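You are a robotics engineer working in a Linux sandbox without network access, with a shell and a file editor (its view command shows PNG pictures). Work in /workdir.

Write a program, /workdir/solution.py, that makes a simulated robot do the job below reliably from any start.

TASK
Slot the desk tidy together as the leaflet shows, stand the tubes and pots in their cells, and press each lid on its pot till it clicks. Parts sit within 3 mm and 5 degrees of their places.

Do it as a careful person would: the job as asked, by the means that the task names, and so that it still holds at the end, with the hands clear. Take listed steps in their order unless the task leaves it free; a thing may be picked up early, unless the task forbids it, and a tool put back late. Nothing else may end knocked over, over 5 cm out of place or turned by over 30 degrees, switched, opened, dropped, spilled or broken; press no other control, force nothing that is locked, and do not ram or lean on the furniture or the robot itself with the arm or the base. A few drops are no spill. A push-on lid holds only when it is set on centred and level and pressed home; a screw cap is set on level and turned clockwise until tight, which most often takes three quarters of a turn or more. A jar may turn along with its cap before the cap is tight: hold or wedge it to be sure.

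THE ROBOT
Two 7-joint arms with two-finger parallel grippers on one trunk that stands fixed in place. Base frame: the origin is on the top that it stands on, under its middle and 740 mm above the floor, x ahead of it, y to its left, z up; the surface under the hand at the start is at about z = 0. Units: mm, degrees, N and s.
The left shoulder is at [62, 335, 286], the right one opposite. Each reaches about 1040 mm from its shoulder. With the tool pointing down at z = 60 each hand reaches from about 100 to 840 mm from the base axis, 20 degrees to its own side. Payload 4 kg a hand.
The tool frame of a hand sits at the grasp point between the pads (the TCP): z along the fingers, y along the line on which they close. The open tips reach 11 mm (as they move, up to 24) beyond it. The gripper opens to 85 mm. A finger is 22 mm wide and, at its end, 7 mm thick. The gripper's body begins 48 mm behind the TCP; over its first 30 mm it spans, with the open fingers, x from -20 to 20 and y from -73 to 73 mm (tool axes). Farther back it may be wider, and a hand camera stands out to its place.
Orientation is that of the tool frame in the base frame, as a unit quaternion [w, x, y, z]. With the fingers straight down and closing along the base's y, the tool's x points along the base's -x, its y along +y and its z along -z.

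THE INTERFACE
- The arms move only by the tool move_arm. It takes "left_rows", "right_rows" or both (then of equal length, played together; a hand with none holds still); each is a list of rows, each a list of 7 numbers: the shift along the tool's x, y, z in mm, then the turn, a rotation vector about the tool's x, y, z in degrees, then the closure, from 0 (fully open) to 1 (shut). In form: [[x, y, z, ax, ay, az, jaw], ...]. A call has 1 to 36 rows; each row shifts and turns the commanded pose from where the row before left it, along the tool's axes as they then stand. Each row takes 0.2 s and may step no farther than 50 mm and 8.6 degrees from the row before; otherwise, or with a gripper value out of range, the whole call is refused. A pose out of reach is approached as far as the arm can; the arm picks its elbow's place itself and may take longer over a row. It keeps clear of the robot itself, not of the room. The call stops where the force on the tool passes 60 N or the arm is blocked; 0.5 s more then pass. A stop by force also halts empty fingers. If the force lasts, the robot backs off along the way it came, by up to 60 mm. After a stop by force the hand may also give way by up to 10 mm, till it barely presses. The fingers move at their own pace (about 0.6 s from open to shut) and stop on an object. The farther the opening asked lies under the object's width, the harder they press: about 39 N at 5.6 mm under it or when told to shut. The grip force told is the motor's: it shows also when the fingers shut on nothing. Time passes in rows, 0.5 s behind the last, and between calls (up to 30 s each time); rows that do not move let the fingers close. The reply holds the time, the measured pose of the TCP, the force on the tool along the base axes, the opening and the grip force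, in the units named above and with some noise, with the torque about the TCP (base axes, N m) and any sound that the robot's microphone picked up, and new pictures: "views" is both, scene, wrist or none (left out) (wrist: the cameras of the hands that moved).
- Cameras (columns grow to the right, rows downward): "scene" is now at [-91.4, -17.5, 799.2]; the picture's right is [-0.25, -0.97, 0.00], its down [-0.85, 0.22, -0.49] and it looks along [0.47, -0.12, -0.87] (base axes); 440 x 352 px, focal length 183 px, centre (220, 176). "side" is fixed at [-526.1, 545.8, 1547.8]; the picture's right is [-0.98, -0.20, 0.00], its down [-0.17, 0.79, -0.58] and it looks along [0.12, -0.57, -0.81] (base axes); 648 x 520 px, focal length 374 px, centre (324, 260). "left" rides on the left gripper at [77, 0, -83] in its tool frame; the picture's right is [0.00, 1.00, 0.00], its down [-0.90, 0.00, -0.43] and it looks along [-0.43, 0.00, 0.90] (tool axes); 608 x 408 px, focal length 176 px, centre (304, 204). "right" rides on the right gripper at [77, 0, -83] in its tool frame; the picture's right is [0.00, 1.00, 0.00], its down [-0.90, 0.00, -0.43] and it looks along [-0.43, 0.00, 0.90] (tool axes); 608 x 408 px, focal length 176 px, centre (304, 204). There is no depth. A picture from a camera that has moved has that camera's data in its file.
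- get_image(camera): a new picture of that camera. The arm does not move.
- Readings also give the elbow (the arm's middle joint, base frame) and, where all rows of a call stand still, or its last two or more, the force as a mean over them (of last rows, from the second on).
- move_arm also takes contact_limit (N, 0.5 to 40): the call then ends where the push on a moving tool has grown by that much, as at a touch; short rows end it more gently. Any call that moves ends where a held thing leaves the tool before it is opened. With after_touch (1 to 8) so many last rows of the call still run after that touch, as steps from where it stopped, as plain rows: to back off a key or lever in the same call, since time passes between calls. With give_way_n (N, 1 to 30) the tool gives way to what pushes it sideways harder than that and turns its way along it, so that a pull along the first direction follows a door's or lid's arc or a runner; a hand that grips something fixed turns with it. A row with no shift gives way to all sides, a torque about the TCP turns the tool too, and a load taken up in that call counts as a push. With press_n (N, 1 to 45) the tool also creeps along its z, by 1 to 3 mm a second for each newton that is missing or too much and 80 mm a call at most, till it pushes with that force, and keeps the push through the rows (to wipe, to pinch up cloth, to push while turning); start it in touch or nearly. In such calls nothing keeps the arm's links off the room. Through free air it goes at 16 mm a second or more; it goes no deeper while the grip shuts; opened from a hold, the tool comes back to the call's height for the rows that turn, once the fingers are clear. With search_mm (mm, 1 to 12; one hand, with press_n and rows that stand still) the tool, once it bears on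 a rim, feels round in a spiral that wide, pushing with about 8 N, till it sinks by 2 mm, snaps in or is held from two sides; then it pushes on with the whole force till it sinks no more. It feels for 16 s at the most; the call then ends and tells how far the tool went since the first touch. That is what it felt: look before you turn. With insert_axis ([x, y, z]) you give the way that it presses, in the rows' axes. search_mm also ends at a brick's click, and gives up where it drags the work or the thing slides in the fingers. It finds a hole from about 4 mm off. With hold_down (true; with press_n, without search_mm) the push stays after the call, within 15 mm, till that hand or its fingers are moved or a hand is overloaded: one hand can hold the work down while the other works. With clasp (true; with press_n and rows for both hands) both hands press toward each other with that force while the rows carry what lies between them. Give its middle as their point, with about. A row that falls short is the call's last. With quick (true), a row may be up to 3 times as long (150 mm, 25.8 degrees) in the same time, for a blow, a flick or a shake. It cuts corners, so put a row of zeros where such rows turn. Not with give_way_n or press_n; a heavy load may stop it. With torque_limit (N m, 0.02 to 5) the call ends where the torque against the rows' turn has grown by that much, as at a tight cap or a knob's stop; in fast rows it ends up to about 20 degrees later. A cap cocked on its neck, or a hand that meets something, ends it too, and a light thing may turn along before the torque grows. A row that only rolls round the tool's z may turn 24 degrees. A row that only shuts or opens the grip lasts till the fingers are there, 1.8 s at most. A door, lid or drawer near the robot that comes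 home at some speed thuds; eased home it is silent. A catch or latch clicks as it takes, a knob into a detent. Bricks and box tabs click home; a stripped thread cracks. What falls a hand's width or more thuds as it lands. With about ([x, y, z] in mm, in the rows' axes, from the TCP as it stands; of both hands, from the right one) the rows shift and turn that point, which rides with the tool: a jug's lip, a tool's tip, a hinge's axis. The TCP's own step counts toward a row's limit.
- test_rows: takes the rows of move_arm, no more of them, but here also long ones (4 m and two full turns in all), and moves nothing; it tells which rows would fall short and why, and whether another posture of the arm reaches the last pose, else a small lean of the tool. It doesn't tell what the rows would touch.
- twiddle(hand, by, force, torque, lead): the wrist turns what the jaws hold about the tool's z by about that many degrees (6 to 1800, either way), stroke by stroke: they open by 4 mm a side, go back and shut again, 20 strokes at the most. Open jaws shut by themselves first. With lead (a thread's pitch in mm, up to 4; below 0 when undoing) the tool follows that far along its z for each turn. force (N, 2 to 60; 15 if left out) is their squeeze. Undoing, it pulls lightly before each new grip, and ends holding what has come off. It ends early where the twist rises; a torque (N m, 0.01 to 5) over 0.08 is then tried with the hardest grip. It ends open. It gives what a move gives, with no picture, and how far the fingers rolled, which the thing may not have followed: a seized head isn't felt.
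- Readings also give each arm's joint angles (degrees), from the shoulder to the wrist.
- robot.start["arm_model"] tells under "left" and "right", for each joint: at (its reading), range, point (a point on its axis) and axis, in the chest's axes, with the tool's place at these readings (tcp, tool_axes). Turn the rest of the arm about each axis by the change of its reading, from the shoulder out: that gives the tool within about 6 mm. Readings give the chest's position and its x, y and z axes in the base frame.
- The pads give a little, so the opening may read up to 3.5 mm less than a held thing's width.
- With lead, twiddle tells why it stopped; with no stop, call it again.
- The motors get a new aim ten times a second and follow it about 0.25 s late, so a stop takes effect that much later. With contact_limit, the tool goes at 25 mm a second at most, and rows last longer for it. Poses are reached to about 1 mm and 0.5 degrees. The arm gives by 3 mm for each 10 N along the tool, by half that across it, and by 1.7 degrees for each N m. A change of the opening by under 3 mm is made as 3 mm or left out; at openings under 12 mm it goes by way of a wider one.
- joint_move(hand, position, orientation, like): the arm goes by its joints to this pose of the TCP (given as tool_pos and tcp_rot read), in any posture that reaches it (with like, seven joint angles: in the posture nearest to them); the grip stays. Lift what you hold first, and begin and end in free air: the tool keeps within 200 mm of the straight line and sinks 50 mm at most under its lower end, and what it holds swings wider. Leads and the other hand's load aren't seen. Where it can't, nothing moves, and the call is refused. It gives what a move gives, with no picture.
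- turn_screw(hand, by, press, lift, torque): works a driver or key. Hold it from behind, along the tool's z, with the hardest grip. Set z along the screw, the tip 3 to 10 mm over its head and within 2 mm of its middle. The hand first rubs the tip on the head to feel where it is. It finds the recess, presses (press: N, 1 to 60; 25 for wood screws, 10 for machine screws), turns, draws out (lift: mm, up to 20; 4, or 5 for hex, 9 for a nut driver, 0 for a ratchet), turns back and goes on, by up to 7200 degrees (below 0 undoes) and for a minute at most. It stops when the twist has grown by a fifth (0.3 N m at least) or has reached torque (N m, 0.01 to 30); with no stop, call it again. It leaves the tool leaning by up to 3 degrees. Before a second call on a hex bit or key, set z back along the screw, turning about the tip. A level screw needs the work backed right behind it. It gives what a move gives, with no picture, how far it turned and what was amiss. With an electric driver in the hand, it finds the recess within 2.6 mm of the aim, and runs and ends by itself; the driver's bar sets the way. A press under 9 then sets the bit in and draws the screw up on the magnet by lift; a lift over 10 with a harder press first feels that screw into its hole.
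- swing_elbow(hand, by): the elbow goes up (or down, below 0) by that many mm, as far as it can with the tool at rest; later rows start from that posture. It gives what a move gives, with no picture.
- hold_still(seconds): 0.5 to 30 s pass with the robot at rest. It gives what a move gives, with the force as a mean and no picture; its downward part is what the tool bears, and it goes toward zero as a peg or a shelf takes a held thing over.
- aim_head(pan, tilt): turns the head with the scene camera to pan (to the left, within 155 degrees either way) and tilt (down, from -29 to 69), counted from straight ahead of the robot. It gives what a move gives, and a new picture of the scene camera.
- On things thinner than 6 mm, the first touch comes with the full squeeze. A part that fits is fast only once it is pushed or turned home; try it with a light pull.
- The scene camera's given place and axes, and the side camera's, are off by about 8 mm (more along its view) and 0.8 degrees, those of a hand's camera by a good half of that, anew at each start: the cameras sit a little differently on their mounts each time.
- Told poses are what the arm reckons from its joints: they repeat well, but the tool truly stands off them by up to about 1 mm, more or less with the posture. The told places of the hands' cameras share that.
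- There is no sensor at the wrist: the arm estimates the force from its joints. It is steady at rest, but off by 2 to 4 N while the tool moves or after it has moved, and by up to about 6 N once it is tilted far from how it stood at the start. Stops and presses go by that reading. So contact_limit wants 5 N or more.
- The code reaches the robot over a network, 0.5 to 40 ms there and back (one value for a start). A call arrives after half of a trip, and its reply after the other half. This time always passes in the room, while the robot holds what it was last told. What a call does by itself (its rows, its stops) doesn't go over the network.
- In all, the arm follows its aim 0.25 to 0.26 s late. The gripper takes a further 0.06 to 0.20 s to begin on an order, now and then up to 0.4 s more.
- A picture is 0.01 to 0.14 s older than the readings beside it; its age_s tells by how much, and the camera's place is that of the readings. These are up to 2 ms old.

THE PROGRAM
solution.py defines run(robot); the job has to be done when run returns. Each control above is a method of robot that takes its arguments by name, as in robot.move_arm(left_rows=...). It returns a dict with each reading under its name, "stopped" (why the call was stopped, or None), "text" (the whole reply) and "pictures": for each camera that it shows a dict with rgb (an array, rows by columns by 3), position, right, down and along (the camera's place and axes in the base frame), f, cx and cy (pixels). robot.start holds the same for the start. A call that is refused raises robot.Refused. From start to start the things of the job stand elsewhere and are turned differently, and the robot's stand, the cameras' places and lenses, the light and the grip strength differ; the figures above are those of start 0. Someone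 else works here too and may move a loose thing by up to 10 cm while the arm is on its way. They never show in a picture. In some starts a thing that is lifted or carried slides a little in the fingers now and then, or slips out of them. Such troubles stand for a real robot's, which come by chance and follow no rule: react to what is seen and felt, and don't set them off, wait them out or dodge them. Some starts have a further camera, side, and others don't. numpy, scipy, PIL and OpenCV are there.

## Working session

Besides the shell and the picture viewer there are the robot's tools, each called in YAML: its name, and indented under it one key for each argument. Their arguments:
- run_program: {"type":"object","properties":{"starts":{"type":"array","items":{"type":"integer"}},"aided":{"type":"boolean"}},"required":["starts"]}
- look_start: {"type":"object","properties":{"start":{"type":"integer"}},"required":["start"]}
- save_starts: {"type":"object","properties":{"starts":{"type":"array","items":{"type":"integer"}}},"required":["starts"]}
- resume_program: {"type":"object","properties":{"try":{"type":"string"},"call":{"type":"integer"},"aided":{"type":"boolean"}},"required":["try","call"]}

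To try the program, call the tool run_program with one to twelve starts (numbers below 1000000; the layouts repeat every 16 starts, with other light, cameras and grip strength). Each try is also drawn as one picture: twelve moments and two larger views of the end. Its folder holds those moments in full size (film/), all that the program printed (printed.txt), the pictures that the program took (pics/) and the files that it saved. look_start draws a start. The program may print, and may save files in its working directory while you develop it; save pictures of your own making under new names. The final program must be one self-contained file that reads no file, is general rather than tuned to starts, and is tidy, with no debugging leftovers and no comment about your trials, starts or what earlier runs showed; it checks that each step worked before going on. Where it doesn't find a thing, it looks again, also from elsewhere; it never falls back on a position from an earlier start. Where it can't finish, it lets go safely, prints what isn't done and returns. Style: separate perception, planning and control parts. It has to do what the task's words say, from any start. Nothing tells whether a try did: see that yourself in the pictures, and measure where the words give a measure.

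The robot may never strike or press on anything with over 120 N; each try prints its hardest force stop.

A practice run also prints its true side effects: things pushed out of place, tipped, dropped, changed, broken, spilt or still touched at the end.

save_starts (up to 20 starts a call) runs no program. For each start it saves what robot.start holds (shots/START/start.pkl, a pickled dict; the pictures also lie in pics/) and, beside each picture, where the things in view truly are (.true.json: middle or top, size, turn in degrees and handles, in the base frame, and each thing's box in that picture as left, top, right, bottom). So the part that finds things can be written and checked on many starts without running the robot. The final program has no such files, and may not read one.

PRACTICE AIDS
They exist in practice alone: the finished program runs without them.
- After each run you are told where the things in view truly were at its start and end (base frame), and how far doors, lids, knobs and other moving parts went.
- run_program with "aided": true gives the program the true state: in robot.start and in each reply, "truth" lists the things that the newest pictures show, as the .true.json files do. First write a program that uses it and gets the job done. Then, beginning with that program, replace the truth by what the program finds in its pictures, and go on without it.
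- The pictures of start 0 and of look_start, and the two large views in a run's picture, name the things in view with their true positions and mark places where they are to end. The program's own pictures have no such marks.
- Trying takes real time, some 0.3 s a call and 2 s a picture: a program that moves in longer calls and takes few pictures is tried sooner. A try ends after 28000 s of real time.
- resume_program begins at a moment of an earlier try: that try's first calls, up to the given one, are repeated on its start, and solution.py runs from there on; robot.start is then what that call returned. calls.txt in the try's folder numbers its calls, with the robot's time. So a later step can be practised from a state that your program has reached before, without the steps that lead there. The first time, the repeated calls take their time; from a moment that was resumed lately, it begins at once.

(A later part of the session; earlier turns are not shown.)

```bash
cd /workdir/dev; cat > e1.py <<'EOF'
from ed import *
sub('27','''        """How many points on the tops of known things lie above the panel."""''','''        """How many points on the tops of known things lie above the panel; an upright one may be slotted into them."""''')
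sub('27','''        drop = local[..., 0] / np.where(np.abs(axes[:, 2:, 0]) < 0.05, 0.05, axes[:, 2:, 0])
''','''        drop = local[..., 0] / np.where(np.abs(axes[:, 2:, 0]) < 0.2, np.inf, axes[:, 2:, 0])
''')
EOF
python3 e1.py; sed -i 's/pts=\[pose.apply(c.part.corners())\]/pts=[(pose.apply(c.part.corners()),(255,0,0))]/' e.py; python3 e.py
```

```text
132 [357.8 -39.6   0. ] {'name': 'tall slotted panel', 'centre': [357.0, -31.0, 61.0], 'size': [192.0, 4.0, 62.0], 'yaw': -89.0, 'tilt': 9, 'foot_top_z': [16.0, 107.0]} 0.3451067176271353 [357.92 -41.73  63.26] 8.8299129719749
    [ 0.02  4.   -0.06] 9 0.68 256 92 39 0.44
    [ 0.8   5.58 -0.79] 170 0.57 158 0 26 0.36
    [ 2.09  7.64 -0.4 ] 171 0.54 159 0 25 0.33
    [-0.11  8.78 -0.88] 9 0.64 265 92 32 0.42
137 [440. -60.   0.] {'name': 'tall slotted panel', 'centre': [357.0, -31.0, 61.0], 'size': [192.0, 4.0, 62.0], 'yaw': -89.0, 'tilt': 9, 'foot_top_z': [16.0, 107.0]} 0.4498651513797216 [357.89 -30.43  60.87] 9.263049368402188
    [ 0.34 -0.19 -0.13] 9 0.81 305 105 28 0.43
    [ 0.49  0.02 -0.31] 171 0.67 225 0 51 0.34
    [ 0.89  0.57 -0.13] 9 0.82 305 105 30 0.45
    [ 0.8   5.64 -1.05] 9 0.7 283 101 33 0.36
142 [220. -60.   0.] {'name': 'tall slotted panel', 'centre': [357.0, -31.0, 61.0], 'size': [192.0, 4.0, 62.0], 'yaw': -89.0, 'tilt': 9, 'foot_top_z': [16.0, 107.0]} 0.2969783511857513 [357.44 -31.47  61.62] 9.383530997583893
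    [ 0.44 -0.47  0.62] 9 0.72 159 59 7 0.32
    [ 0.46 -0.5   0.67] 9 0.72 158 59 5 0.32
    [ 0.44 -0.54  0.69] 9 0.71 157 57 5 0.32
    [1.   0.03 0.6 ] 9 0.72 159 57 9 0.31
```

View /workdir/pics/m.png

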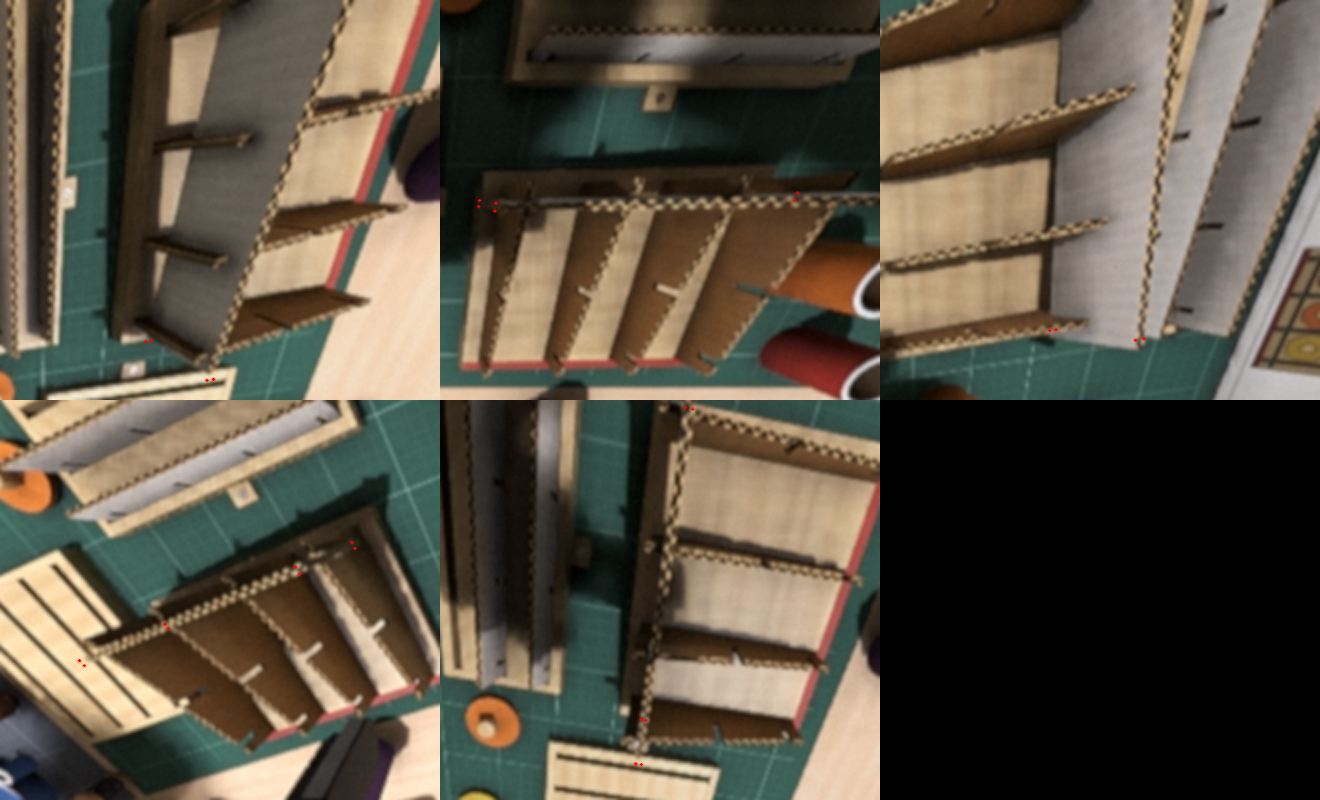

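```bash
cd /workdir/dev; (for r in ../runs/031_* ../runs/032_*; do python3 a.py $r; done > /tmp/reg.txt 2>&1 &) ; cat > e.py <<'EOF'
from dd import *
from b import arms
import time
def show(c,pose):
    p=c.part; sc=c.scene; sc.loose[p]=pose
    q=plan_handover(p,sc,arms); t=plan_taking(p,sc,arms,arms[0])
    print(c.run,c.n,p.name,pose.pos,round(pose.tilt),'pinch',q and round(q.cost),'take',t and (round(t.cost),t.grasp.pos))
    for sl in (False,True):
        t0=time.time(); d=plan_drag(p,sc,arms,sl)
        print('    ',d and (d.arm.side,'pull' if d.on_face else 'push',round(d.cost),d.tool.pos,d.shift),round(time.time()-t0))
    print('    pushes',[(round(d.cost),d.shift[:2].round()) for d in NOTES['drags'][0] if not d.on_face])
for run,ns in (((33,131),(37,42,170)),):
  for c in cases([run]):
    if c.n in ns: show(c,find_any_way(c.views,c.part,c.scene,c.place,150.).pose)
for run in ((32,123),(32,126)):
  c=next(c for c in cases([run]) if c.part is SLOTTED[0]); show(c,find_any_way(c.views,c.part,c.scene,c.place,150.).pose)
EOF
python3 e.py
```

```text
(33, 131) 37 sloping panel 2 [254.24 -46.26  13.49] 55 pinch 64 take (51, array([  0.  , -44.  ,  42.28]))
     ('right', 'push', 48, array([271.53,  41.32,  46.96]), array([ -0.81, -54.99,  -0.  ])) 6
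     ('right', 'push', 48, array([271.53,  41.32,  46.96]), array([ -0.81, -54.99,  -0.  ])) 6
    pushes [(48, array([ -1., -55.])), (119, array([ -1., -90.])), (167, array([  -2., -125.])), (190, array([  -2., -160.])), (213, array([ 1., 55.])), (212, array([ 1., 90.])), (139, array([  2., 125.])), (152, array([  2., 160.]))]
(33, 131) 42 sloping panel 2 [246.54 -45.98  16.72] 90 pinch None take None
     ('right', 'pull', 26, array([274.32, -49.41,  43.02]), array([-21.65,  12.5 ,   0.  ])) 8
     ('right', 'push', 61, array([276.69,  38.96,  40.22]), array([ -6.75, -54.58,  -0.  ])) 7
    pushes [(61, array([ -7., -55.])), (132, array([-11., -89.])), (78, array([ -15., -124.])), (100, array([ -20., -159.])), (201, array([ 7., 55.])), (254, array([11., 89.])), (178, array([ 15., 124.])), (207, array([ 20., 159.]))]
(33, 131) 170 sloping panel 2 [243.28 -44.91  16.99] 90 pinch None take None
     ('right', 'pull', 24, array([270.86, -49.76,  43.29]), array([ 0., 45.,  0.])) 8
     ('right', 'push', 61, array([277.71,  38.39,  40.49]), array([ -9.51, -54.17,   0.  ])) 8
    pushes [(61, array([-10., -54.])), (73, array([-16., -89.])), (126, array([ -22., -123.])), (148, array([ -28., -158.])), (177, array([10., 54.])), (238, array([16., 89.])), (178, array([ 22., 123.])), (113, array([ 28., 158.]))]
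(32, 123) 124 tall slotted panel [499.82 -50.86  15.37] 70 pinch None take None
     ('right', 'pull', 47, array([528.18, -50.7 ,  52.35]), array([-22.5 ,  38.97,   0.  ])) 17
     ('right', 'push', 193, array([528.42,  65.3 ,  47.09]), array([  0.22, -55.  ,   0.  ])) 17
    pushes [(193, array([  0., -55.])), (236, array([  0., -90.])), (240, array([   0., -125.])), (273, array([   1., -160.])), (203, array([-0., 55.])), (222, array([-0., 90.])), (243, array([ -0., 125.])), (205, array([ -1., 160.]))]
(32, 126) 102 tall slotted panel [ 500.58 -101.51   15.53] 67 pinch None take None
     ('right', 'pull', 39, array([ 528.29, -101.5 ,   53.88]), array([-21.65,  12.5 ,   0.  ])) 12
     ('right', 'push', 192, array([528.8 ,  14.51,  49.44]), array([  0.13, -55.  ,  -0.  ])) 13
    pushes [(192, array([  0., -55.])), (207, array([  0., -90.])), (220, array([   0., -125.])), (220, array([   0., -160.])), (198, array([-0., 55.])), (228, array([-0., 90.])), (240, array([ -0., 125.])), (207, array([ -0., 160.]))]
```

```bash
cd /workdir; for f in runs/*/log.txt; do if ! grep -q EVENT $f; then grep -H -B12 DROPPED $f | grep -E "PART|DROPPED| grip " | tail -9 | awk -F'log.txt' '{print substr($1,6,13) $2}' | cut -c1-110 | grep -B2 DROPPED; fi; done | grep -v '^--' | awk '/PART/{p=$4" "$5" "$6} / grip /{g=$0; sub(/.*grip /,"",g); sub(/ F.*/,"",g); split($1,a,"-"); t0=a[2]} /DROPPED/{d=$0; sub(/.*DROPPED /,"",d); sub(/ F.*/,"",d); print $1,p,g,d}'; grep -L EVENT runs/*/log.txt | wc -l; sleep 240; wc -l /tmp/reg.txt
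```

```text
014_start43/:212 sloping panel 4 [353.9 111.7  66.2] [354.4 112.  202.1]
018_start20/:222 sloping panel 3 [355.5 194.9  51.8] [354.2 195.5 205.9]
025_start76/:479 teal tube right [ 425.3 -318.8   95.2] [ 385.3 -209.5  257.4]
025_start82/:679 yellow pot left [ 247.  -200.1   72.5] [ 280.8 -154.4  234.9]
025_start84/:228 sloping panel 2 [355.  228.3  52.2] [335.  197.8 208.4]
026_start91/:671 red pot lid [124.2  59.5  38.8] [124.4  59.9  53.2]
026_start97/:143 sloping panel 1 [355.  212.7  52.2] [304.9  38.8 207.5]
033_start131/:175 sloping panel 2 [355.7 228.6  51.5] [255.7 -48.8 207.2]
033_start138/:175 sloping panel 2 [354.2 228.6  52.1] [355.3 228.3 200.7]
033_start138/:675 yellow pot left [  97.6 -147.7   73.1] [271.4 -61.8 234.9]
67
31 /tmp/reg.txt
```

```bash
cd /workdir/dev; python3 - <<'EOF'
from ed import *
f='/workdir/dev/drops.py'
sub(f,"_PANELS=True","_PANELS=4")
sub(f,"n=int(rng.choice([1,2,2,3,3,4,len(R)//2+1,len(R)-1]))","n=int(rng.choice([3,len(R)//2+1,len(R)-3,len(R)-1,len(R)-1] if _PANELS==4 else [1,2,2,3,3,4,len(R)//2+1,len(R)-1]))")
sub(f,"PARTS[:7] if _PANELS else","PARTS[:_PANELS] if _PANELS else")
sub(f,"del PARTS[7:]; del STEPS[4:]","del PARTS[max(5,_PANELS):]; del STEPS[max(2,_PANELS-3):]")
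EOF
./build.sh dev/rec.py dev/drops.py; sleep 420; wc -l /tmp/reg.txt; pgrep -fa a.py; awk '{o=($7<6); n=($9<6); so+=o; sn+=n; if(o!=n) print} END{print so,sn,NR}' /tmp/reg.txt
```

```text
2854 solution.py
52 /tmp/reg.txt
31 117 30 sloping_panel_1 90 0.08 43.0 0.44 0.6
31 117 62 sloping_panel_3 8 0.73 0.8 0.76 18.6
50 50 52
```

run_program:
  starts: [131,117,124,140,141,142,143,144]
  aided: true

```text
start 131: the program ran to its end; ended at 727 s after 358 calls; force stops 0; side effects: none; picture: runs/034_start131/film.png
truly, at the start (base frame, mm): grooved base middle [228.0, -47.0, 8.0], turned 180.0 degrees; sloping panel middle [355.0, 263.0, 43.0], turned -90.0 degrees; sloping panel middle [355.0, 229.0, 43.0], turned -90.0 degrees; sloping panel middle [355.0, 195.0, 43.0], turned -90.0 degrees; sloping panel middle [355.0, 161.0, 43.0], turned -90.0 degrees; low slotted panel middle [436.0, 0.0, 23.0], turned -90.0 degrees; medium slotted panel middle [470.0, 0.0, 30.0], turned -90.0 degrees; tall slotted panel middle [504.0, 0.0, 37.0], turned -90.0 degrees; blue pen tube middle [437.0, -290.0, 56.0], turned 34.0 degrees; teal pen tube middle [333.0, -283.0, 50.0], turned 27.0 degrees; purple pen tube middle [567.0, -289.0, 44.0], turned 119.0 degrees; red little pot middle [197.0, -230.0, 31.0], turned 51.0 degrees; orange little pot middle [405.0, -182.0, 31.0], turned 105.0 degrees; yellow little pot middle [314.0, -198.0, 31.0], turned -47.0 degrees; red pot lid middle [370.0, 84.0, 13.0], turned -100.0 degrees; orange pot lid middle [261.0, 91.0, 13.0], turned 109.0 degrees
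truly, at the end (base frame, mm): grooved base middle [228.0, -46.0, 8.0], turned -179.0 degrees; sloping panel middle [144.0, -47.0, 44.0], turned -179.0 degrees; sloping panel middle [200.0, -47.0, 44.0], turned -179.0 degrees; sloping panel middle [256.0, -46.0, 44.0], turned 1.0 degrees; sloping panel middle [312.0, -45.0, 44.0], turned -179.0 degrees; low slotted panel middle [436.0, 0.0, 23.0], turned -90.0 degrees; medium slotted panel middle [470.0, 0.0, 30.0], turned -90.0 degrees; tall slotted panel middle [229.0, -102.0, 46.0], turned -179.0 degrees; blue pen tube middle [437.0, -290.0, 56.0], turned 34.0 degrees; teal pen tube middle [333.0, -283.0, 50.0], turned 27.0 degrees; purple pen tube middle [567.0, -289.0, 44.0], turned 119.0 degrees; red little pot middle [197.0, -230.0, 31.0], turned 51.0 degrees; orange little pot middle [405.0, -182.0, 31.0], turned 105.0 degrees; yellow little pot middle [314.0, -198.0, 31.0], turned -47.0 degrees; red pot lid middle [370.0, 84.0, 13.0], turned -100.0 degrees; orange pot lid middle [261.0, 91.0, 13.0], turned 109.0 degrees
off: 0.7 0.7 0.7 0.7 0.0
time 727.0 views 95

start 117: the program ran to its end; ended at 4877 s after 2715 calls; force stops 0; side effects: none; picture: runs/034_start117/film.png
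truly, at the start (base frame, mm): grooved base middle [294.0, -75.0, 8.0], turned -80.0 degrees; sloping panel middle [355.0, 213.0, 43.0], turned -90.0 degrees; sloping panel middle [355.0, 179.0, 43.0], turned -90.0 degrees; sloping panel middle [355.0, 145.0, 43.0], turned -90.0 degrees; sloping panel middle [355.0, 111.0, 43.0], turned -90.0 degrees; low slotted panel middle [436.0, -50.0, 23.0], turned -90.0 degrees; medium slotted panel middle [470.0, -50.0, 30.0], turned -90.0 degrees; tall slotted panel middle [504.0, -50.0, 37.0], turned -90.0 degrees; blue pen tube middle [541.0, -334.0, 56.0], turned -15.0 degrees; teal pen tube middle [360.0, -345.0, 50.0], turned -7.0 degrees; purple pen tube middle [72.0, -109.0, 44.0], turned -91.0 degrees; red little pot middle [458.0, -256.0, 31.0], turned 55.0 degrees; orange little pot middle [143.0, -115.0, 31.0], turned -1.0 degrees; yellow little pot middle [201.0, -262.0, 31.0], turned 2.0 degrees; red pot lid middle [172.0, 111.0, 13.0], turned 89.0 degrees; orange pot lid middle [573.0, 230.0, 13.0], turned -156.0 degrees
truly, at the end (base frame, mm): grooved base middle [224.0, -67.0, 8.0], turned -109.0 degrees; sloping panel middle [256.0, 11.0, 48.0], turned -109.0 degrees; sloping panel middle [250.0, -16.0, 17.0], turned 65.0 degrees; sloping panel middle [235.0, -74.0, 17.0], turned 59.0 degrees; sloping panel middle [194.0, -146.0, 30.0], turned 71.0 degrees; low slotted panel middle [436.0, -50.0, 23.0], turned -90.0 degrees; medium slotted panel middle [470.0, -50.0, 30.0], turned -90.0 degrees; tall slotted panel middle [504.0, -49.0, 37.0], turned -90.0 degrees; blue pen tube middle [541.0, -334.0, 56.0], turned -15.0 degrees; teal pen tube middle [360.0, -345.0, 50.0], turned -7.0 degrees;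 purple pen tube middle [63.0, -106.0, 44.0], turned -83.0 degrees; red little pot middle [458.0, -256.0, 31.0], turned 55.0 degrees; orange little pot middle [106.0, -105.0, 31.0], turned -7.0 degrees; yellow little pot middle [201.0, -262.0, 31.0], turned 2.0 degrees; red pot lid middle [172.0, 111.0, 13.0], turned 89.0 degrees; orange pot lid middle [573.0, 230.0, 13.0], turned -156.0 degrees
Not finished: the tall slotted panel would not go in.  Not fitted: tall slotted panel.
off: 6.6/4deg 39.9/90deg 38.6/90deg 13.8/163deg 230.1
time 4876.9 views 692

start 124: the program ran to its end; ended at 1043 s after 495 calls; force stops 0; side effects: none; picture: runs/034_start124/film.png
truly, at the start (base frame, mm): grooved base middle [313.0, -84.0, 8.0], turned -89.0 degrees; sloping panel middle [355.0, 163.0, 43.0], turned -90.0 degrees; sloping panel middle [355.0, 129.0, 43.0], turned -90.0 degrees; sloping panel middle [355.0, 95.0, 43.0], turned -90.0 degrees; sloping panel middle [355.0, 61.0, 43.0], turned -90.0 degrees; low slotted panel middle [436.0, -100.0, 23.0], turned -90.0 degrees; medium slotted panel middle [470.0, -100.0, 30.0], turned -90.0 degrees; tall slotted panel middle [504.0, -100.0, 37.0], turned -90.0 degrees; blue pen tube middle [525.0, -405.0, 56.0], turned -66.0 degrees; teal pen tube middle [425.0, -320.0, 50.0], turned -115.0 degrees; purple pen tube middle [375.0, -231.0, 44.0], turned 68.0 degrees; red little pot middle [154.0, -196.0, 31.0], turned 124.0 degrees; orange little pot middle [243.0, -246.0, 31.0], turned 39.0 degrees; yellow little pot middle [180.0, -395.0, 31.0], turned -66.0 degrees; red pot lid middle [107.0, -86.0, 13.0], turned -58.0 degrees; orange pot lid middle [611.0, 173.0, 13.0], turned 156.0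 degrees
truly, at the end (base frame, mm): grooved base middle [315.0, -84.0, 8.0], turned -87.0 degrees; sloping panel middle [311.0, -1.0, 44.0], turned -87.0 degrees; sloping panel middle [313.0, -57.0, 44.0], turned -87.0 degrees; sloping panel middle [316.0, -113.0, 44.0], turned -87.0 degrees; sloping panel middle [319.0, -169.0, 44.0], turned -87.0 degrees; low slotted panel middle [436.0, -100.0, 23.0], turned -90.0 degrees; medium slotted panel middle [470.0, -100.0, 30.0], turned -90.0 degrees; tall slotted panel middle [371.0, -83.0, 46.0], turned -87.0 degrees; blue pen tube middle [525.0, -405.0, 56.0], turned -66.0 degrees; teal pen tube middle [425.0, -320.0, 50.0], turned -115.0 degrees; purple pen tube middle [375.0, -231.0, 44.0], turned 68.0 degrees; red little pot middle [154.0, -196.0, 31.0], turned 124.0 degrees; orange little pot middle [243.0, -246.0, 31.0], turned 39.0 degrees; yellow little pot middle [180.0, -395.0, 31.0], turned -66.0 degrees; red pot lid middle [107.0, -86.0, 13.0], turned -58.0 degrees; orange pot lid middle [611.0, 173.0, 13.0], turned 156.0 degrees
off: 1.1 1.2 1.2 1.3 1.9
time 1043.3 views 123

start 140: the program ran to its end; ended at 2891 s after 1145 calls; force stops 0; side effects: none; picture: runs/034_start140/film.png
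truly, at the start (base frame, mm): grooved base middle [313.0, -84.0, 8.0], turned -89.0 degrees; sloping panel middle [355.0, 163.0, 43.0], turned -90.0 degrees; sloping panel middle [355.0, 129.0, 43.0], turned -90.0 degrees; sloping panel middle [355.0, 95.0, 43.0], turned -90.0 degrees; sloping panel middle [355.0, 61.0, 43.0], turned -90.0 degrees; low slotted panel middle [436.0, -100.0, 23.0], turned -90.0 degrees; medium slotted panel middle [470.0, -100.0, 30.0], turned -90.0 degrees; tall slotted panel middle [504.0, -100.0, 37.0], turned -90.0 degrees; blue pen tube middle [525.0, -405.0, 56.0], turned -66.0 degrees; teal pen tube middle [425.0, -320.0, 50.0], turned -115.0 degrees; purple pen tube middle [375.0, -231.0, 44.0], turned 68.0 degrees; red little pot middle [154.0, -196.0, 31.0], turned 124.0 degrees; orange little pot middle [243.0, -246.0, 31.0], turned 39.0 degrees; yellow little pot middle [180.0, -395.0, 31.0], turned -66.0 degrees; red pot lid middle [107.0, -86.0, 13.0], turned -58.0 degrees; orange pot lid middle [611.0, 173.0, 13.0], turned 156.0 degrees
truly, at the end (base frame, mm): grooved base middle [316.0, -85.0, 8.0], turned -89.0 degrees; sloping panel middle [315.0, -57.0, 44.0], turned -89.0 degrees; sloping panel middle [317.0, -113.0, 44.0], turned -89.0 degrees; sloping panel middle [374.0, 18.0, 27.0], turned -94.0 degrees; sloping panel middle [357.0, 31.0, 30.0], turned -90.0 degrees; low slotted panel middle [436.0, -102.0, 23.0], turned -90.0 degrees; medium slotted panel middle [470.0, -100.0, 30.0], turned -90.0 degrees; tall slotted panel middle [504.0, -100.0, 37.0], turned -90.0 degrees; blue pen tube middle [525.0, -405.0, 56.0], turned -66.0 degrees; teal pen tube middle [425.0, -320.0, 50.0], turned -115.0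 degrees; purple pen tube middle [375.0, -231.0, 44.0], turned 68.0 degrees; red little pot middle [154.0, -196.0, 31.0], turned 124.0 degrees; orange little pot middle [243.0, -246.0, 31.0], turned 39.0 degrees; yellow little pot middle [180.0, -395.0, 31.0], turned -66.0 degrees; red pot lid middle [107.0, -86.0, 13.0], turned -58.0 degrees; orange pot lid middle [611.0, 173.0, 13.0], turned 156.0 degrees
Not finished: the sloping panel 4 would not go in.  Not fitted: sloping panel 4, tall slotted panel.
off: 54.9/66deg 0.7 0.7 56.0 133.3
time 2890.8 views 251

start 141: the program ran to its end; ended at 1353 s after 531 calls; force stops 0; side effects: none; picture: runs/034_start141/film.png
truly, at the start (base frame, mm): grooved base middle [283.0, 14.0, 8.0], turned -90.0 degrees; sloping panel middle [355.0, 263.0, 43.0], turned -90.0 degrees; sloping panel middle [355.0, 229.0, 43.0], turned -90.0 degrees; sloping panel middle [355.0, 195.0, 43.0], turned -90.0 degrees; sloping panel middle [355.0, 161.0, 43.0], turned -90.0 degrees; low slotted panel middle [436.0, 0.0, 23.0], turned -90.0 degrees; medium slotted panel middle [470.0, 0.0, 30.0], turned -90.0 degrees; tall slotted panel middle [504.0, 0.0, 37.0], turned -90.0 degrees; blue pen tube middle [470.0, -197.0, 56.0], turned -111.0 degrees; teal pen tube middle [244.0, -133.0, 50.0], turned -137.0 degrees; purple pen tube middle [375.0, -231.0, 44.0], turned 90.0 degrees; red little pot middle [527.0, -282.0, 31.0], turned 36.0 degrees; orange little pot middle [147.0, 87.0, 31.0], turned 47.0 degrees; yellow little pot middle [107.0, -113.0, 31.0], turned -146.0 degrees; red pot lid middle [166.0, 176.0, 13.0], turned -65.0 degrees; orange pot lid middle [490.0, 222.0, 13.0], turned 177.0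 degrees
truly, at the end (base frame, mm): grooved base middle [285.0, 14.0, 8.0], turned -90.0 degrees; sloping panel middle [285.0, 63.0, 17.0], turned -85.0 degrees; sloping panel middle [306.0, 105.0, 21.0], turned -90.0 degrees; sloping panel middle [326.0, 114.0, 21.0], turned -90.0 degrees; sloping panel middle [286.0, -70.0, 44.0], turned -90.0 degrees; low slotted panel middle [436.0, 0.0, 23.0], turned -90.0 degrees; medium slotted panel middle [470.0, 0.0, 30.0], turned -90.0 degrees; tall slotted panel middle [504.0, 0.0, 37.0], turned -90.0 degrees; blue pen tube middle [470.0, -197.0, 56.0], turned -111.0 degrees; teal pen tube middle [244.0, -133.0, 50.0], turned -137.0 degrees; purple pen tube middle [375.0, -231.0, 44.0], turned 90.0 degrees; red little pot middle [527.0, -282.0, 31.0], turned 36.0 degrees; orange little pot middle [147.0, 87.0, 31.0], turned 47.0 degrees; yellow little pot middle [107.0, -113.0, 31.0], turned -146.0 degrees; red pot lid middle [166.0, 176.0, 13.0], turned -65.0 degrees; orange pot lid middle [490.0, 222.0, 13.0], turned 177.0 degrees
Not finished: the sloping panel 2 could not be taken.  Not fitted: sloping panel 2, sloping panel 3, tall slotted panel.
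off: 31.6/65deg 33.8/90deg 56.0 1.1 163.8
time 1353.0 views 143

start 142: the program ran to its end; ended at 3767 s after 1860 calls; force stops 0; side effects: none; picture: runs/034_start142/film.png
truly, at the start (base frame, mm): grooved base middle [309.0, -80.0, 8.0], turned -87.0 degrees; sloping panel middle [355.0, 163.0, 43.0], turned -90.0 degrees; sloping panel middle [355.0, 129.0, 43.0], turned -90.0 degrees; sloping panel middle [355.0, 95.0, 43.0], turned -90.0 degrees; sloping panel middle [355.0, 61.0, 43.0], turned -90.0 degrees; low slotted panel middle [436.0, -100.0, 23.0], turned -90.0 degrees; medium slotted panel middle [470.0, -100.0, 30.0], turned -90.0 degrees; tall slotted panel middle [504.0, -100.0, 37.0], turned -90.0 degrees; blue pen tube middle [305.0, -238.0, 56.0], turned -35.0 degrees; teal pen tube middle [450.0, -419.0, 50.0], turned -161.0 degrees; purple pen tube middle [449.0, -302.0, 44.0], turned -118.0 degrees; red little pot middle [259.0, -322.0, 31.0], turned -110.0 degrees; orange little pot middle [146.0, -148.0, 31.0], turned 96.0 degrees; yellow little pot middle [358.0, -367.0, 31.0], turned 124.0 degrees; red pot lid middle [167.0, 74.0, 13.0], turned 160.0 degrees; orange pot lid middle [483.0, 56.0, 13.0], turned 19.0 degrees
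truly, at the end (base frame, mm): grooved base middle [311.0, -88.0, 8.0], turned -91.0 degrees; sloping panel middle [308.0, 33.0, 20.0], turned -90.0 degrees; sloping panel middle [325.0, -161.0, 21.0], turned -88.0 degrees; sloping panel middle [351.0, 52.0, 18.0], turned -90.0 degrees; sloping panel middle [308.0, -214.0, 11.0], turned 89.0 degrees; low slotted panel middle [436.0, -100.0, 23.0], turned -90.0 degrees; medium slotted panel middle [470.0, -100.0, 30.0], turned -90.0 degrees; tall slotted panel middle [504.0, -100.0, 37.0], turned -90.0 degrees; blue pen tube middle [300.0, -254.0, 56.0], turned -37.0 degrees; teal pen tube middle [450.0, -419.0, 50.0], turned -161.0 degrees; purple pen tube middle [449.0, -302.0, 44.0], turned -118.0 degrees; red little pot middle [259.0, -322.0, 31.0], turned -110.0 degrees; orange little pot middle [146.0, -148.0, 31.0], turned 96.0 degrees; yellow little pot middle [358.0, -367.0, 31.0], turned 124.0 degrees; red pot lid middle [167.0, 74.0, 13.0], turned 160.0 degrees; orange pot lid middle [483.0, 56.0, 13.0], turned 19.0 degrees
Not finished: the tall slotted panel would not go in.  Not fitted: tall slotted panel.
off: 44.1/84deg 96.0/84deg 52.4/84deg 29.4/84deg 137.7
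time 3766.7 views 513

start 143: the program ran to its end; ended at 180 s after 97 calls; force stops 0; side effects: none; picture: runs/034_start143/film.png
truly, at the start (base frame, mm): grooved base middle [299.0, -38.0, 8.0], turned -88.0 degrees; sloping panel middle [355.0, 213.0, 43.0], turned -90.0 degrees; sloping panel middle [355.0, 179.0, 43.0], turned -90.0 degrees; sloping panel middle [355.0, 145.0, 43.0], turned -90.0 degrees; sloping panel middle [355.0, 111.0, 43.0], turned -90.0 degrees; low slotted panel middle [436.0, -50.0, 23.0], turned -90.0 degrees; medium slotted panel middle [470.0, -50.0, 30.0], turned -90.0 degrees; tall slotted panel middle [504.0, -50.0, 37.0], turned -90.0 degrees; blue pen tube middle [433.0, -235.0, 56.0], turned -96.0 degrees; teal pen tube middle [439.0, -364.0, 50.0], turned -179.0 degrees; purple pen tube middle [163.0, -24.0, 44.0], turned -173.0 degrees; red little pot middle [236.0, -233.0, 31.0], turned -99.0 degrees; orange little pot middle [308.0, -199.0, 31.0], turned -32.0 degrees; yellow little pot middle [574.0, -318.0, 31.0], turned -42.0 degrees; red pot lid middle [146.0, 187.0, 13.0], turned 56.0 degrees; orange pot lid middle [481.0, 92.0, 13.0], turned -6.0 degrees
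truly, at the end (base frame, mm): grooved base middle [299.0, -38.0, 8.0], turned -88.0 degrees; sloping panel middle [355.0, 213.0, 43.0], turned -90.0 degrees; sloping panel middle [355.0, 179.0, 43.0], turned -90.0 degrees; sloping panel middle [355.0, 145.0, 43.0], turned -90.0 degrees; sloping panel middle [355.0, 111.0, 43.0], turned -90.0 degrees; low slotted panel middle [436.0, -50.0, 23.0], turned -90.0 degrees; medium slotted panel middle [470.0, -50.0, 30.0], turned -90.0 degrees; tall slotted panel middle [504.0, -50.0, 37.0], turned -90.0 degrees; blue pen tube middle [433.0, -235.0, 56.0], turned -96.0 degrees; teal pen tube middle [439.0, -364.0, 50.0], turned -179.0 degrees; purple pen tube middle [163.0, -24.0, 44.0], turned -173.0 degrees; red little pot middle [236.0, -233.0, 31.0], turned -99.0 degrees; orange little pot middle [308.0, -199.0, 31.0], turned -32.0 degrees; yellow little pot middle [574.0, -318.0, 31.0], turned -42.0 degrees; red pot lid middle [146.0, 187.0, 13.0], turned 56.0 degrees; orange pot lid middle [481.0, 92.0, 13.0], turned -6.0 degrees
Not finished: the base was not found.  Not fitted: sloping panel 1, sloping panel 2, sloping panel 3, sloping panel 4, tall slotted panel.
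off: 87.8 133.8 185.3 238.9 150.0
time 180.1 views 37

start 144: the program ran to its end; ended at 723 s after 385 calls; force stops 0; side effects: none; picture: runs/034_start144/film.png
truly, at the start (base frame, mm): grooved base middle [230.0, -117.0, 8.0], turned -6.0 degrees; sloping panel middle [355.0, 163.0, 43.0], turned -90.0 degrees; sloping panel middle [355.0, 129.0, 43.0], turned -90.0 degrees; sloping panel middle [355.0, 95.0, 43.0], turned -90.0 degrees; sloping panel middle [355.0, 61.0, 43.0], turned -90.0 degrees; low slotted panel middle [436.0, -100.0, 23.0], turned -90.0 degrees; medium slotted panel middle [470.0, -100.0, 30.0], turned -90.0 degrees; tall slotted panel middle [504.0, -100.0, 37.0], turned -90.0 degrees; blue pen tube middle [424.0, -285.0, 56.0], turned 99.0 degrees; teal pen tube middle [391.0, -382.0, 50.0], turned 6.0 degrees; purple pen tube middle [110.0, -248.0, 44.0], turned -104.0 degrees; red little pot middle [177.0, -351.0, 31.0], turned -178.0 degrees; orange little pot middle [299.0, -243.0, 31.0], turned -86.0 degrees; yellow little pot middle [489.0, -409.0, 31.0], turned 30.0 degrees; red pot lid middle [193.0, 123.0, 13.0], turned -98.0 degrees; orange pot lid middle [482.0, 180.0, 13.0], turned 17.0 degrees
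truly, at the end (base frame, mm): grooved base middle [231.0, -118.0, 8.0], turned -6.0 degrees; sloping panel middle [148.0, -108.0, 44.0], turned -6.0 degrees; sloping panel middle [204.0, -115.0, 44.0], turned -6.0 degrees; sloping panel middle [260.0, -121.0, 44.0], turned -6.0 degrees; sloping panel middle [315.0, -127.0, 44.0], turned -6.0 degrees; low slotted panel middle [436.0, -100.0, 23.0], turned -90.0 degrees; medium slotted panel middle [470.0, -100.0, 30.0], turned -90.0 degrees; tall slotted panel middle [238.0, -62.0, 46.0], turned -6.0 degrees; blue pen tube middle [424.0, -285.0, 56.0], turned 99.0 degrees; teal pen tube middle [391.0, -382.0, 50.0], turned 6.0 degrees; purple pen tube middle [110.0, -248.0, 44.0], turned -104.0 degrees; red little pot middle [177.0, -351.0, 31.0], turned -178.0 degrees; orange little pot middle [299.0, -243.0, 31.0], turned -86.0 degrees; yellow little pot middle [489.0, -409.0, 31.0], turned 30.0 degrees; red pot lid middle [193.0, 123.0, 13.0], turned -98.0 degrees; orange pot lid middle [482.0, 180.0, 13.0], turned 17.0 degrees
off: 1.4 1.0 1.3 0.7 1.2
time 722.9 views 102
```

```bash
cd /workdir; cut -c1-200 runs/034_start143/log.txt | head -30; echo; cut -c1-170 runs/034_start131/log.txt | grep -v -E "track|confirm|swing" | sed -n 18,70p; awk '{o=($7<6); n=($9<6); so+=o; sn+=n; if(o!=n) print} END{print so,sn,NR}' /tmp/reg.txt
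```

```text
44 v7 calibrated [ 0.9 -5.4 -1.1] [ 0.4 -0.6  0. ] s1.00 n2603 fl0 [299.4 -38.5   0. ] berr[-0.5 -0.4] -0.3
45 v7    swing [  46.   20.    0.   97.   -0.   63. -116.] -> [-20.   1.  13.  96.  -0.  83.  42.] [ 0.  -0.1  0.5] 8.7 None
92 v15 calibrated [  7.8 -10.    6.1] [-1.  -1.6  1.2] s0.40 n1038 fl0 [311.6 -49.    0. ] berr[-11.2 -12.5] 1.2
126 v24 calibrated [ 2.9 -8.5  8.3] [-0.5 -0.5 -1.2] s0.45 n1163 fl0 [287.8 -32.1   0. ] berr[ 6.5 10.8] -1.4
162 v33 calibrated [ 3.1 -8.4  8.3] [-0.5 -0.5 -1.3] s0.44 n1144 fl0 [288.1 -31.7   0. ] berr[ 6.9 10.5] -1.5
172 v36 TROUBLE Traceback (most recent call last):
  File "solution.py", line 2717, in run
    job.do()
    ~~~~~~^^
  File "solution.py", line 2689, in do
    self.survey()
    ~~~~~~~~~~~^^
  File "solution.py", line 2082, in survey
    self.set_camera_true(own)
    ~~~~~~~~~~~~~~~~~~~~^^^^^
  File "solution.py", line 2104, in set_camera_true
    raise Stuck("the base was not found")
<run_path>.Stuck: the base was not found

172 v36    swing [ 60.  10.   6.  92.  -1.  78. -84.] -> [-6. -1. 23. 98.  0. 83. 39.] [ 0.  -0.3  0.1] 6.9 None
180 v36 END

168 v29   searched sloping panel 1 0.86 [315.8 -55.   22.9] 108 err[ 0.8  0.2 -0.3] tilt105
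168 v29 PINCH sloping panel 1 right 17 [ 339.6 -107.6   34.8] lean18 w45.3 to45
222 v29   pinching [ 340.3 -107.2   34.7] F[-1.5  0.7  2.1] op56.0  off [ 0.7  0.4 -0.1]
223 v29   pinched [ 340.3 -107.3   34.7] F[-1.5  0.7  2.3] op45.2  off [ 0.7  0.3 -0.1]
238 v32   offered s0.88 n183 fl23 err[-1.1 -0.2 -0. ] tilt42 own err[-1.  -0.2  0.4] tilt42 42.7 guess err[-0.3  0.5 -1.4] tilt42 8 [ 0.   0.  46.3]
246 v32   grip [399.6  30.1 282. ] F[-0.8  0.9  0.7] op4.1 
281 v36   checked s0.85 n178 fl16 err[-1.4  0.   0.5] tilt0 guess err[-0.1  0.4  1.1] tilt0 moved [1.4 0.3 0.7] [-0.2 -0.1  0.3]
295 v39   seated [-0.2 -2.7 -0.5] 0.3 [313.4 -45.1  51.3] F[-3.   0.9  6.7] op4.1  held err[ 0.4 -1.2  1. ] tilt0
305 v40   inspect sloping panel 1 s0.76 n13 fl13 [0.6 0. ] TRUE[ 0.  -1.   0.5] tilt0
305 v40 PART sloping panel 2 right 17 [ 0.   0.  46.3] 0 0.0 0.0
331 v42   grip [354.8 195.3  51.8] F[0.5 1.6 0.6] op4.1 
333 v43 EVENT drop sloping panel 2 17 [257.8 -44.7 208.4]
333 v43   DROPPED [257.8 -44.7 208.4] F[-1.   1.3  1.6] op11.9 
365 v48   searched sloping panel 2 0.55 [256.8 -44.8   7.1] 0 err[-0.1 -0.1  0.4] tilt0
365 v48 PART sloping panel 3 right 14 [ 0.   0.  46.3] 0 0.0 0.0
397 v50   grip [353.8 229.1  52.2] F[-2.  -0.5 -0.1] op4.1 
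399 v51 EVENT drop sloping panel 3 17 [201.9 -45.7 207.8]
399 v51   DROPPED [201.9 -45.7 207.8] F[-2.3  1.   0.8] op11.9 
431 v56   searched sloping panel 3 0.77 [196.3 -56.   15.1] 1 err[0.3 0.2 0.4] tilt0
431 v56 PART sloping panel 3 right 11 [ 0.   0.  46.3] 0 0.0 0.0
456 v56   astride [195.9 -57.4  88.4] F[-2.8  1.3  0.8] op13.6  [196.8 -56.6  88.3]
458 v56   righted [196.3 -56.2  60.8] F[-1.4 -0.9  0. ] op13.6  [196.4 -56.4  61.4]
460 v56   grip [196.3 -56.2  60.6] F[-2.5 -0.1 -0.6] op4.1 
490 v60   checked s0.80 n167 fl8 err[-0.3  1.2  0.8] tilt0 guess err[-0.2  0.8  0.4] tilt0 moved [-0.  -1.  -0.4] [-0.9  0.2 -0. ]
505 v63   seated [ 0.2 -1.7 -0.7] 0.4 [200.5 -43.4  52.2] F[-2.7 -4.9  7.7] op4.1  held err[-0.5  1.1  1.2] tilt0
512 v64   inspect sloping panel 3 s0.94 n16 fl16 [0.3 0. ] TRUE[ 0.  -1.   0.5] tilt0
512 v64 PART sloping panel 4 right 16 [ 0.   0.  46.3] 0 0.0 0.0
529 v66   grip [354.4 263.   52. ] F[-0.7  0.6  0.8] op4.1 
531 v67 EVENT drop sloping panel 4 3 [354.5 263.1 208.5]
531 v67   DROPPED [354.5 263.1 208.5] F[-0.9  1.6  0.3] op11.9 
547 v72   searched sloping panel 4 0.72 [354.1 267.1  20.1] 90 err[1.9 0.8 1.6] tilt90
547 v72 PINCH sloping panel 4 right 23 [300.9 245.7  37. ] lean2 w45.3 to45
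579 v72   pinching [300.8 245.7  37. ] F[-1.8  0.8  0.7] op56.0  off [-0.1  0.   0. ]
581 v72   pinched [301.3 246.1  38.7] F[-1.8  1.2  2.8] op44.7  off [0.4 0.4 1.7]
595 v73    ! fell short ['left hand out of reach, approached as far as the arm can: row 21 (row 21: joint 4 at its end (1 is at the shoulder); short by 0.0 mm and 6.0 deg
596 v73    ! fell short ['left hand out of reach, approached as far as the arm can: row 1 (row 1: joint 4 at its end (1 is at the shoulder); short by 2.0 mm and 6.0 degre
598 v73    ! fell short ['left hand out of reach, approached as far as the arm can: row 1 (row 1: joint 4 at its end (1 is at the shoulder); short by 2.0 mm and 6.0 degre
604 v75   offered s0.85 n165 fl23 err[ 0.4 -1.2 -0.1] tilt45 own err[-0.6 -2.3 -2.2] tilt45 45.8 guess err[2.5 3.  0.1] tilt45 10 [ 0.   0.  46.3]
612 v75   grip [367.3  16.  279.3] F[-1.1  0.   0.5] op4.3 
652 v79   checked s0.86 n180 fl15 err[1.2 0.3 0.2] tilt1 guess err[ 0.  -2.3 -2.7] tilt1 moved [-1.2 -3.3 -2.9] [-1.1  0.1  0.4]
666 v82   seated [ 0.   2.1 -0.2] 0.3 [144.7 -50.5  54.8] F[0.6 1.6 8.1] op4.1  held err[0.6 0.3 0.7] tilt0
673 v83   inspect sloping panel 4 s0.88 n15 fl15 [0. 0.] TRUE[0.  0.5 0.5] tilt0
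676 v84   inspect sloping panel 1 s0.82 n14 fl14 [0.1 0. ] TRUE[-0.  -0.5  0.5] tilt0
678 v85   inspect sloping panel 2 s0.88 n15 fl15 [0.3 0. ] TRUE[0.  0.5 0.5] tilt0
680 v86   inspect sloping panel 3 s0.82 n14 fl14 [0.1 0. ] TRUE[-0.  -0.5  0.5] tilt0
682 v87   inspect sloping panel 4 s0.88 n15 fl15 [0.1 0. ] TRUE[0.  0.5 0.5] tilt0
682 v87 PART tall slotted panel left 7 [ 0.   0.  52.3] 0 0.0 0.0
695 v89   grip [503.7  -0.4  57.9] F[ 0.2  0.  -0.3] op4.1 
711 v93   seated [-0.4  0.4  0.2] 0.4 [ 228.8 -102.8   67.1] F[ 0.  -0.5  0.7] op4.1  held err[-0.9  0.2 -0.2] tilt0
720 v94   inspect tall slotted panel s1.00 n24 fl24 [ 0.  -0.1] TRUE[-0.  0.  0.] tilt0
727 v94 END
31 117 30 sloping_panel_1 90 0.08 43.0 0.44 0.6
31 117 62 sloping_panel_3 8 0.73 0.8 0.76 18.6
32 116 45 sloping_panel_2 8 0.49 8.7 0.44 0.7
32 124 137 sloping_panel_3 8 0.49 10.4 0.58 2.2
32 124 176 medium_slotted_panel 8 0.45 8.6 0.46 1.5
32 127 67 sloping_panel_4 1 0.70 1.3 0.71 30.7
104 106 114
```

```bash
cd /workdir/dev; cat src/25_base.py src/22_search.py
```

```text
# ======================================================================================
# Perception: the base
# ======================================================================================

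GROOVE_EDGE, SIDE_EDGE, BACK_EDGE, RED_EDGE, RIM_EDGE = range(5)


def base_edges(outline):
    (hu, hv), (gu, gv), z = BASE_HALF, GROOVE_HALF, BASE_TOP
    edges = sum(line_edge([u + s * gu, -gv + 5, z], [u + s * gu, gv - 5, z], [-s, 0, 0], label=GROOVE_EDGE)
                for u in GROOVES for s in (-1, 1))
    edges += sum(line_edge([s * hu, -gv + 4, z], [s * hu, hv - 4, z], [s, 0, 0], outline, SIDE_EDGE) for s in (-1, 1))
    edges += line_edge([-hu + 4, hv, z], [hu - 4, hv, z], [0, 1, 0], outline, BACK_EDGE, 3)
    edges += sum(line_edge([u + 7, -gv, z], [u + PITCH - 7, -gv, z], [0, -1, 0], GREEN, RED_EDGE, 3)
                 for u in GROOVES[:-1])
    edges += sum(line_edge([s * hu, -hv + 1.5, z], [s * hu, -gv - 1.5, z], [s, 0, 0], REDNESS, RED_EDGE, 0.7)
                 for s in (-1, 1))
    return edges + line_edge([-hu + 4, -hv, z], [hu - 4, -hv, z], [0, -1, 0], REDNESS, RED_EDGE, 3)


BASE_EDGES = base_edges(BRIGHTNESS)
SHADED_BASE_EDGES = base_edges(WOODINESS)


def calibrate(views, base):
    """The camera's true mount and the base's pose, from views of the bare base.

    The last of the unknowns is how far the bright edges seem to have spread."""
    start = views[0].mount
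    places = [fit_edges([view], BASE_EDGES, base, (60, 60, 8, 0, 0, 30), (7, 5, 3, 2)) for view in views]
    matches = [place.matches[0] for place in places if place.share() > 0.5]
    slack = np.array([5.0, 5.0, 8.0, 1.0, 1.0, 1.0, 50.0, 50.0, 30.0, 1.0])

    def unpack(values):
        return start.nudged(values[:6]), base.at_height(0.0) @ level(*values[6:8], 0.0, values[8])

    def misfits(values):
        mount, pose = unpack(values)
        return np.concatenate([match.misfit(pose, match.view.tool @ mount) + values[9] * (match.edges.mix[:, 1] > 0)
                               for match in matches])

    values = np.zeros(len(slack))
    for scale in (2.0, 0.5, 0.4):
        values = least_squares(lambda v: np.r_[misfits(v), 0.3 * v / slack], values, loss="soft_l1", f_scale=scale).x
        mount, pose = unpack(values)
        for view in views:
            view.remount(mount)
        matches = [match_edges(view, BASE_EDGES, pose, 2) for view in views]
    return mount, Fit(pose, matches)


def redness(views, base, v, blockers=()):
    """How red the views show a line across the base's top; 0 where it is hidden."""
    points = base.apply([[u, v, BASE_TOP] for u in np.arange(-90.0, 91.0, 6.0)])
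    colours = np.concatenate([view.colours(points, blockers) for view in views]) + 12.0
    return np.median(np.log(colours) @ REDNESS) if len(colours) > 5 else 0.0


def front_redness(views, base):
    """How much redder the views show the base's front edge than its back edge."""
    return redness(views, base, -FRONT_STRIPE) - redness(views, base, FRONT_STRIPE)


def find_bare_base(view):
    """The base as one view shows it, with a camera that may sit some way off its told place."""
    plain = BASE_EDGES[BASE_EDGES.label == GROOVE_EDGE]
    (_, guess), = Area(*TABLE, 3.0).search([view], BASE_EDGES[BASE_EDGES.label != RED_EDGE], np.arange(0.0, 180.0, 3.0))
    guess = fit_edges([view], plain, guess, (60, 0, 10, 0, 0, 30), (3, 2)).pose
    fits = [fit_edges([view], BASE_EDGES, guess.nudged([0, along, 0, 0, 0, yaw]), (60, 60, 10, 0, 0, 30), (3, 2, 2))
            for yaw in (0.0, 180.0) for along in (-3.5, 3.5)]
    return max(fits, key=lambda fit: front_redness([view], fit.pose) + fit.share())


def tidy_edges(scene):
    """The base's edges that the fitted panels leave open, and the rims of the fitted cups."""
    edges = SHADED_BASE_EDGES
    for part, pose in scene.fitted.items():
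        if part in SLOPING:
            edges = edges[(edges.label != GROOVE_EDGE) | (np.abs(edges.points[:, 0] - pose.pos[0]) > 5.0)]
        elif isinstance(part, Cup):
            edges += circle_edge(CUP_BORE, part.height, -1.0, label=RIM_EDGE, count=24).shifted(pose.pos)
    return edges


def fit_tidy(views, scene, guess, blockers=(), reaches=(4, 3, 2), grid_only=False):
    """The base's pose near the guess, by its own edges and by the tops of the panels in it."""
    blockers = [*blockers, *replace(scene, base=guess.shifted(-2.0 * UP)).solids()]
    panels = [(part, part.home) for part in scene.fitted if isinstance(part, Panel)]
    edges = None if grid_only and len(panels) == len(SLOPING + SLOTTED) else tidy_edges(scene)
    return fit_edges(views, edges, guess, (2, 2, 0, 0, 0, 1), reaches, blockers, panels=panels)


def measure_play(views, scene):
    """The base's own pose in the frame of its grid, by as much of its outline as shows from above."""
    edges = base_edges(ANY_CHANGE)
    fit = fit_edges(views, edges[edges.label != GROOVE_EDGE], scene.base @ scene.play, (1.5, 1.5, 0, 0, 0, 1),
                    (3, 2, 2), scene.solids())
    note('play', fit, scene.base.inverse() @ fit.pose)
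    return scene.base.inverse() @ fit.pose if fit.share() > 0.6 and apart(fit.pose, scene.base) < 4.0 else scene.play


def tidy_likelihood(fit, views, blockers):
    """How well edges and red stripe bear a pose of the base out."""
    stripe = np.clip(redness(views, fit.pose, -FRONT_STRIPE, blockers), 0.0, 0.6)
    return fit.share() * min(1.0, fit.count() / 60) * (1.0 + 0.7 * stripe)


def follow_tidy(views, scene, blockers=()):
    """The base's pose about where it was; along the grooves, one side of the red stripe may pass for the other."""
    fits = [fit_tidy(views, scene, scene.base @ level(0.0, along, 0.0), blockers) for along in (0.0, -7.0, 7.0)]
    blockers = [*blockers, *scene.solids()]
    return max(fits, key=lambda fit: tidy_likelihood(fit, views, blockers) - 0.01 * apart(fit.pose, scene.base))


def find_tidy(views, scene, blockers=()):
    """The base's pose after it has been moved."""
    yaws = scene.base.yaw + np.arange(-60.0, 61.0, 3.0)
    places = around(scene.base.pos, 140.0, 3.0).search(views, tidy_edges(scene), yaws, count=8, spacing=10.0)
    fits = [fit_tidy(views, scene, place, blockers, (6, 4, 3, 2)) for _, place in places]
    best = max(fits, key=lambda fit: tidy_likelihood(fit, views, blockers))
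    return follow_tidy(views, replace(scene, base=best.pose), blockers)


class Area:
    """A grid over a part of the table."""

    def __init__(self, low, high, step=2.0):
        self.step = step
        self.x, self.y = np.meshgrid(np.arange(low[0], high[0], step), np.arange(low[1], high[1], step))

    def slopes(self, views, z, mix):
        """Which way the colour mix rises at the height z, as a mean over the views that show the place.

        Ways are complex numbers here.  For ANY_CHANGE they are squared, which makes opposite ways alike."""
        points = np.stack([self.x, self.y, np.full_like(self.x, z)], -1)
        total, seen = np.zeros(self.x.shape, np.complex64), np.zeros(self.x.shape, np.float32)
        for view in views:
            pixels = view.project(points)
            shown = view.pick(view.free, pixels, cv2.INTER_NEAREST) * (view.grain(points) < 5.0)
            if shown.any():
                image = cv2.GaussianBlur(view.pick(np.log(view.rgb + 12.0), pixels), (0, 0), 0.8)
                slopes = np.gradient(image, self.step, axis=1) + 1j * np.gradient(image, self.step, axis=0)
                slope, weak = (slopes @ mix, 0.025) if np.any(mix) else ((slopes ** 2).mean(-1), 0.02 ** 2)
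                total += shown * slope / (np.abs(slope) + weak)
                seen += shown
        return total / np.maximum(seen, min(len(views), 2.0))

    def search(self, views, edges, yaws=(0.0,), count=1, spacing=20.0):
        """The places, best first, where a thing's level edges agree with the views: (score, pose) pairs."""
        kinds, kind = np.unique(np.c_[edges.points[:, 2], edges.mix], axis=0, return_inverse=True)
        slopes = [self.slopes(views, row[0], row[1:]) for row in kinds]
        radius = math.ceil(np.linalg.norm(edges.points[:, :2], axis=1).max() / self.step) + 1
        best, best_yaw = np.full(self.x.shape, -1.0), np.zeros(self.x.shape)
        for yaw in yaws:
            cells = np.round(edges.points @ about_z(yaw).T / self.step).astype(int) + radius
            across, score = edges.across @ about_z(yaw).T @ [1, 1j, 0], 0.0
            wanted = np.where(edges.mix.any(1), -across, across ** 2) / len(edges)
            for index, slope in enumerate(slopes):
                chosen, kernel = kind.ravel() == index, np.zeros((2 * radius + 1,) * 2, np.complex64)
                np.add.at(kernel, (cells[chosen, 1], cells[chosen, 0]), wanted[chosen])
                score = score + sum(cv2.filter2D(part(slope), -1, part(kernel), borderType=cv2.BORDER_CONSTANT)
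                                    for part in (np.real, np.imag))
            best_yaw[score > best] = yaw
            best = np.maximum(best, score)
        found = []
        for _ in range(count):
            at = np.unravel_index(best.argmax(), best.shape)
            found.append((float(best[at]), level(self.x[at], self.y[at], 0.0, best_yaw[at])))
            best[np.hypot(self.x - self.x[at], self.y - self.y[at]) < spacing] = -1.0
        return found


def around(place, radius, step=2.0):
    return Area(place[:2] - radius, place[:2] + radius, step)


TABLE = ((-40.0, -520.0), (700.0, 440.0))
```

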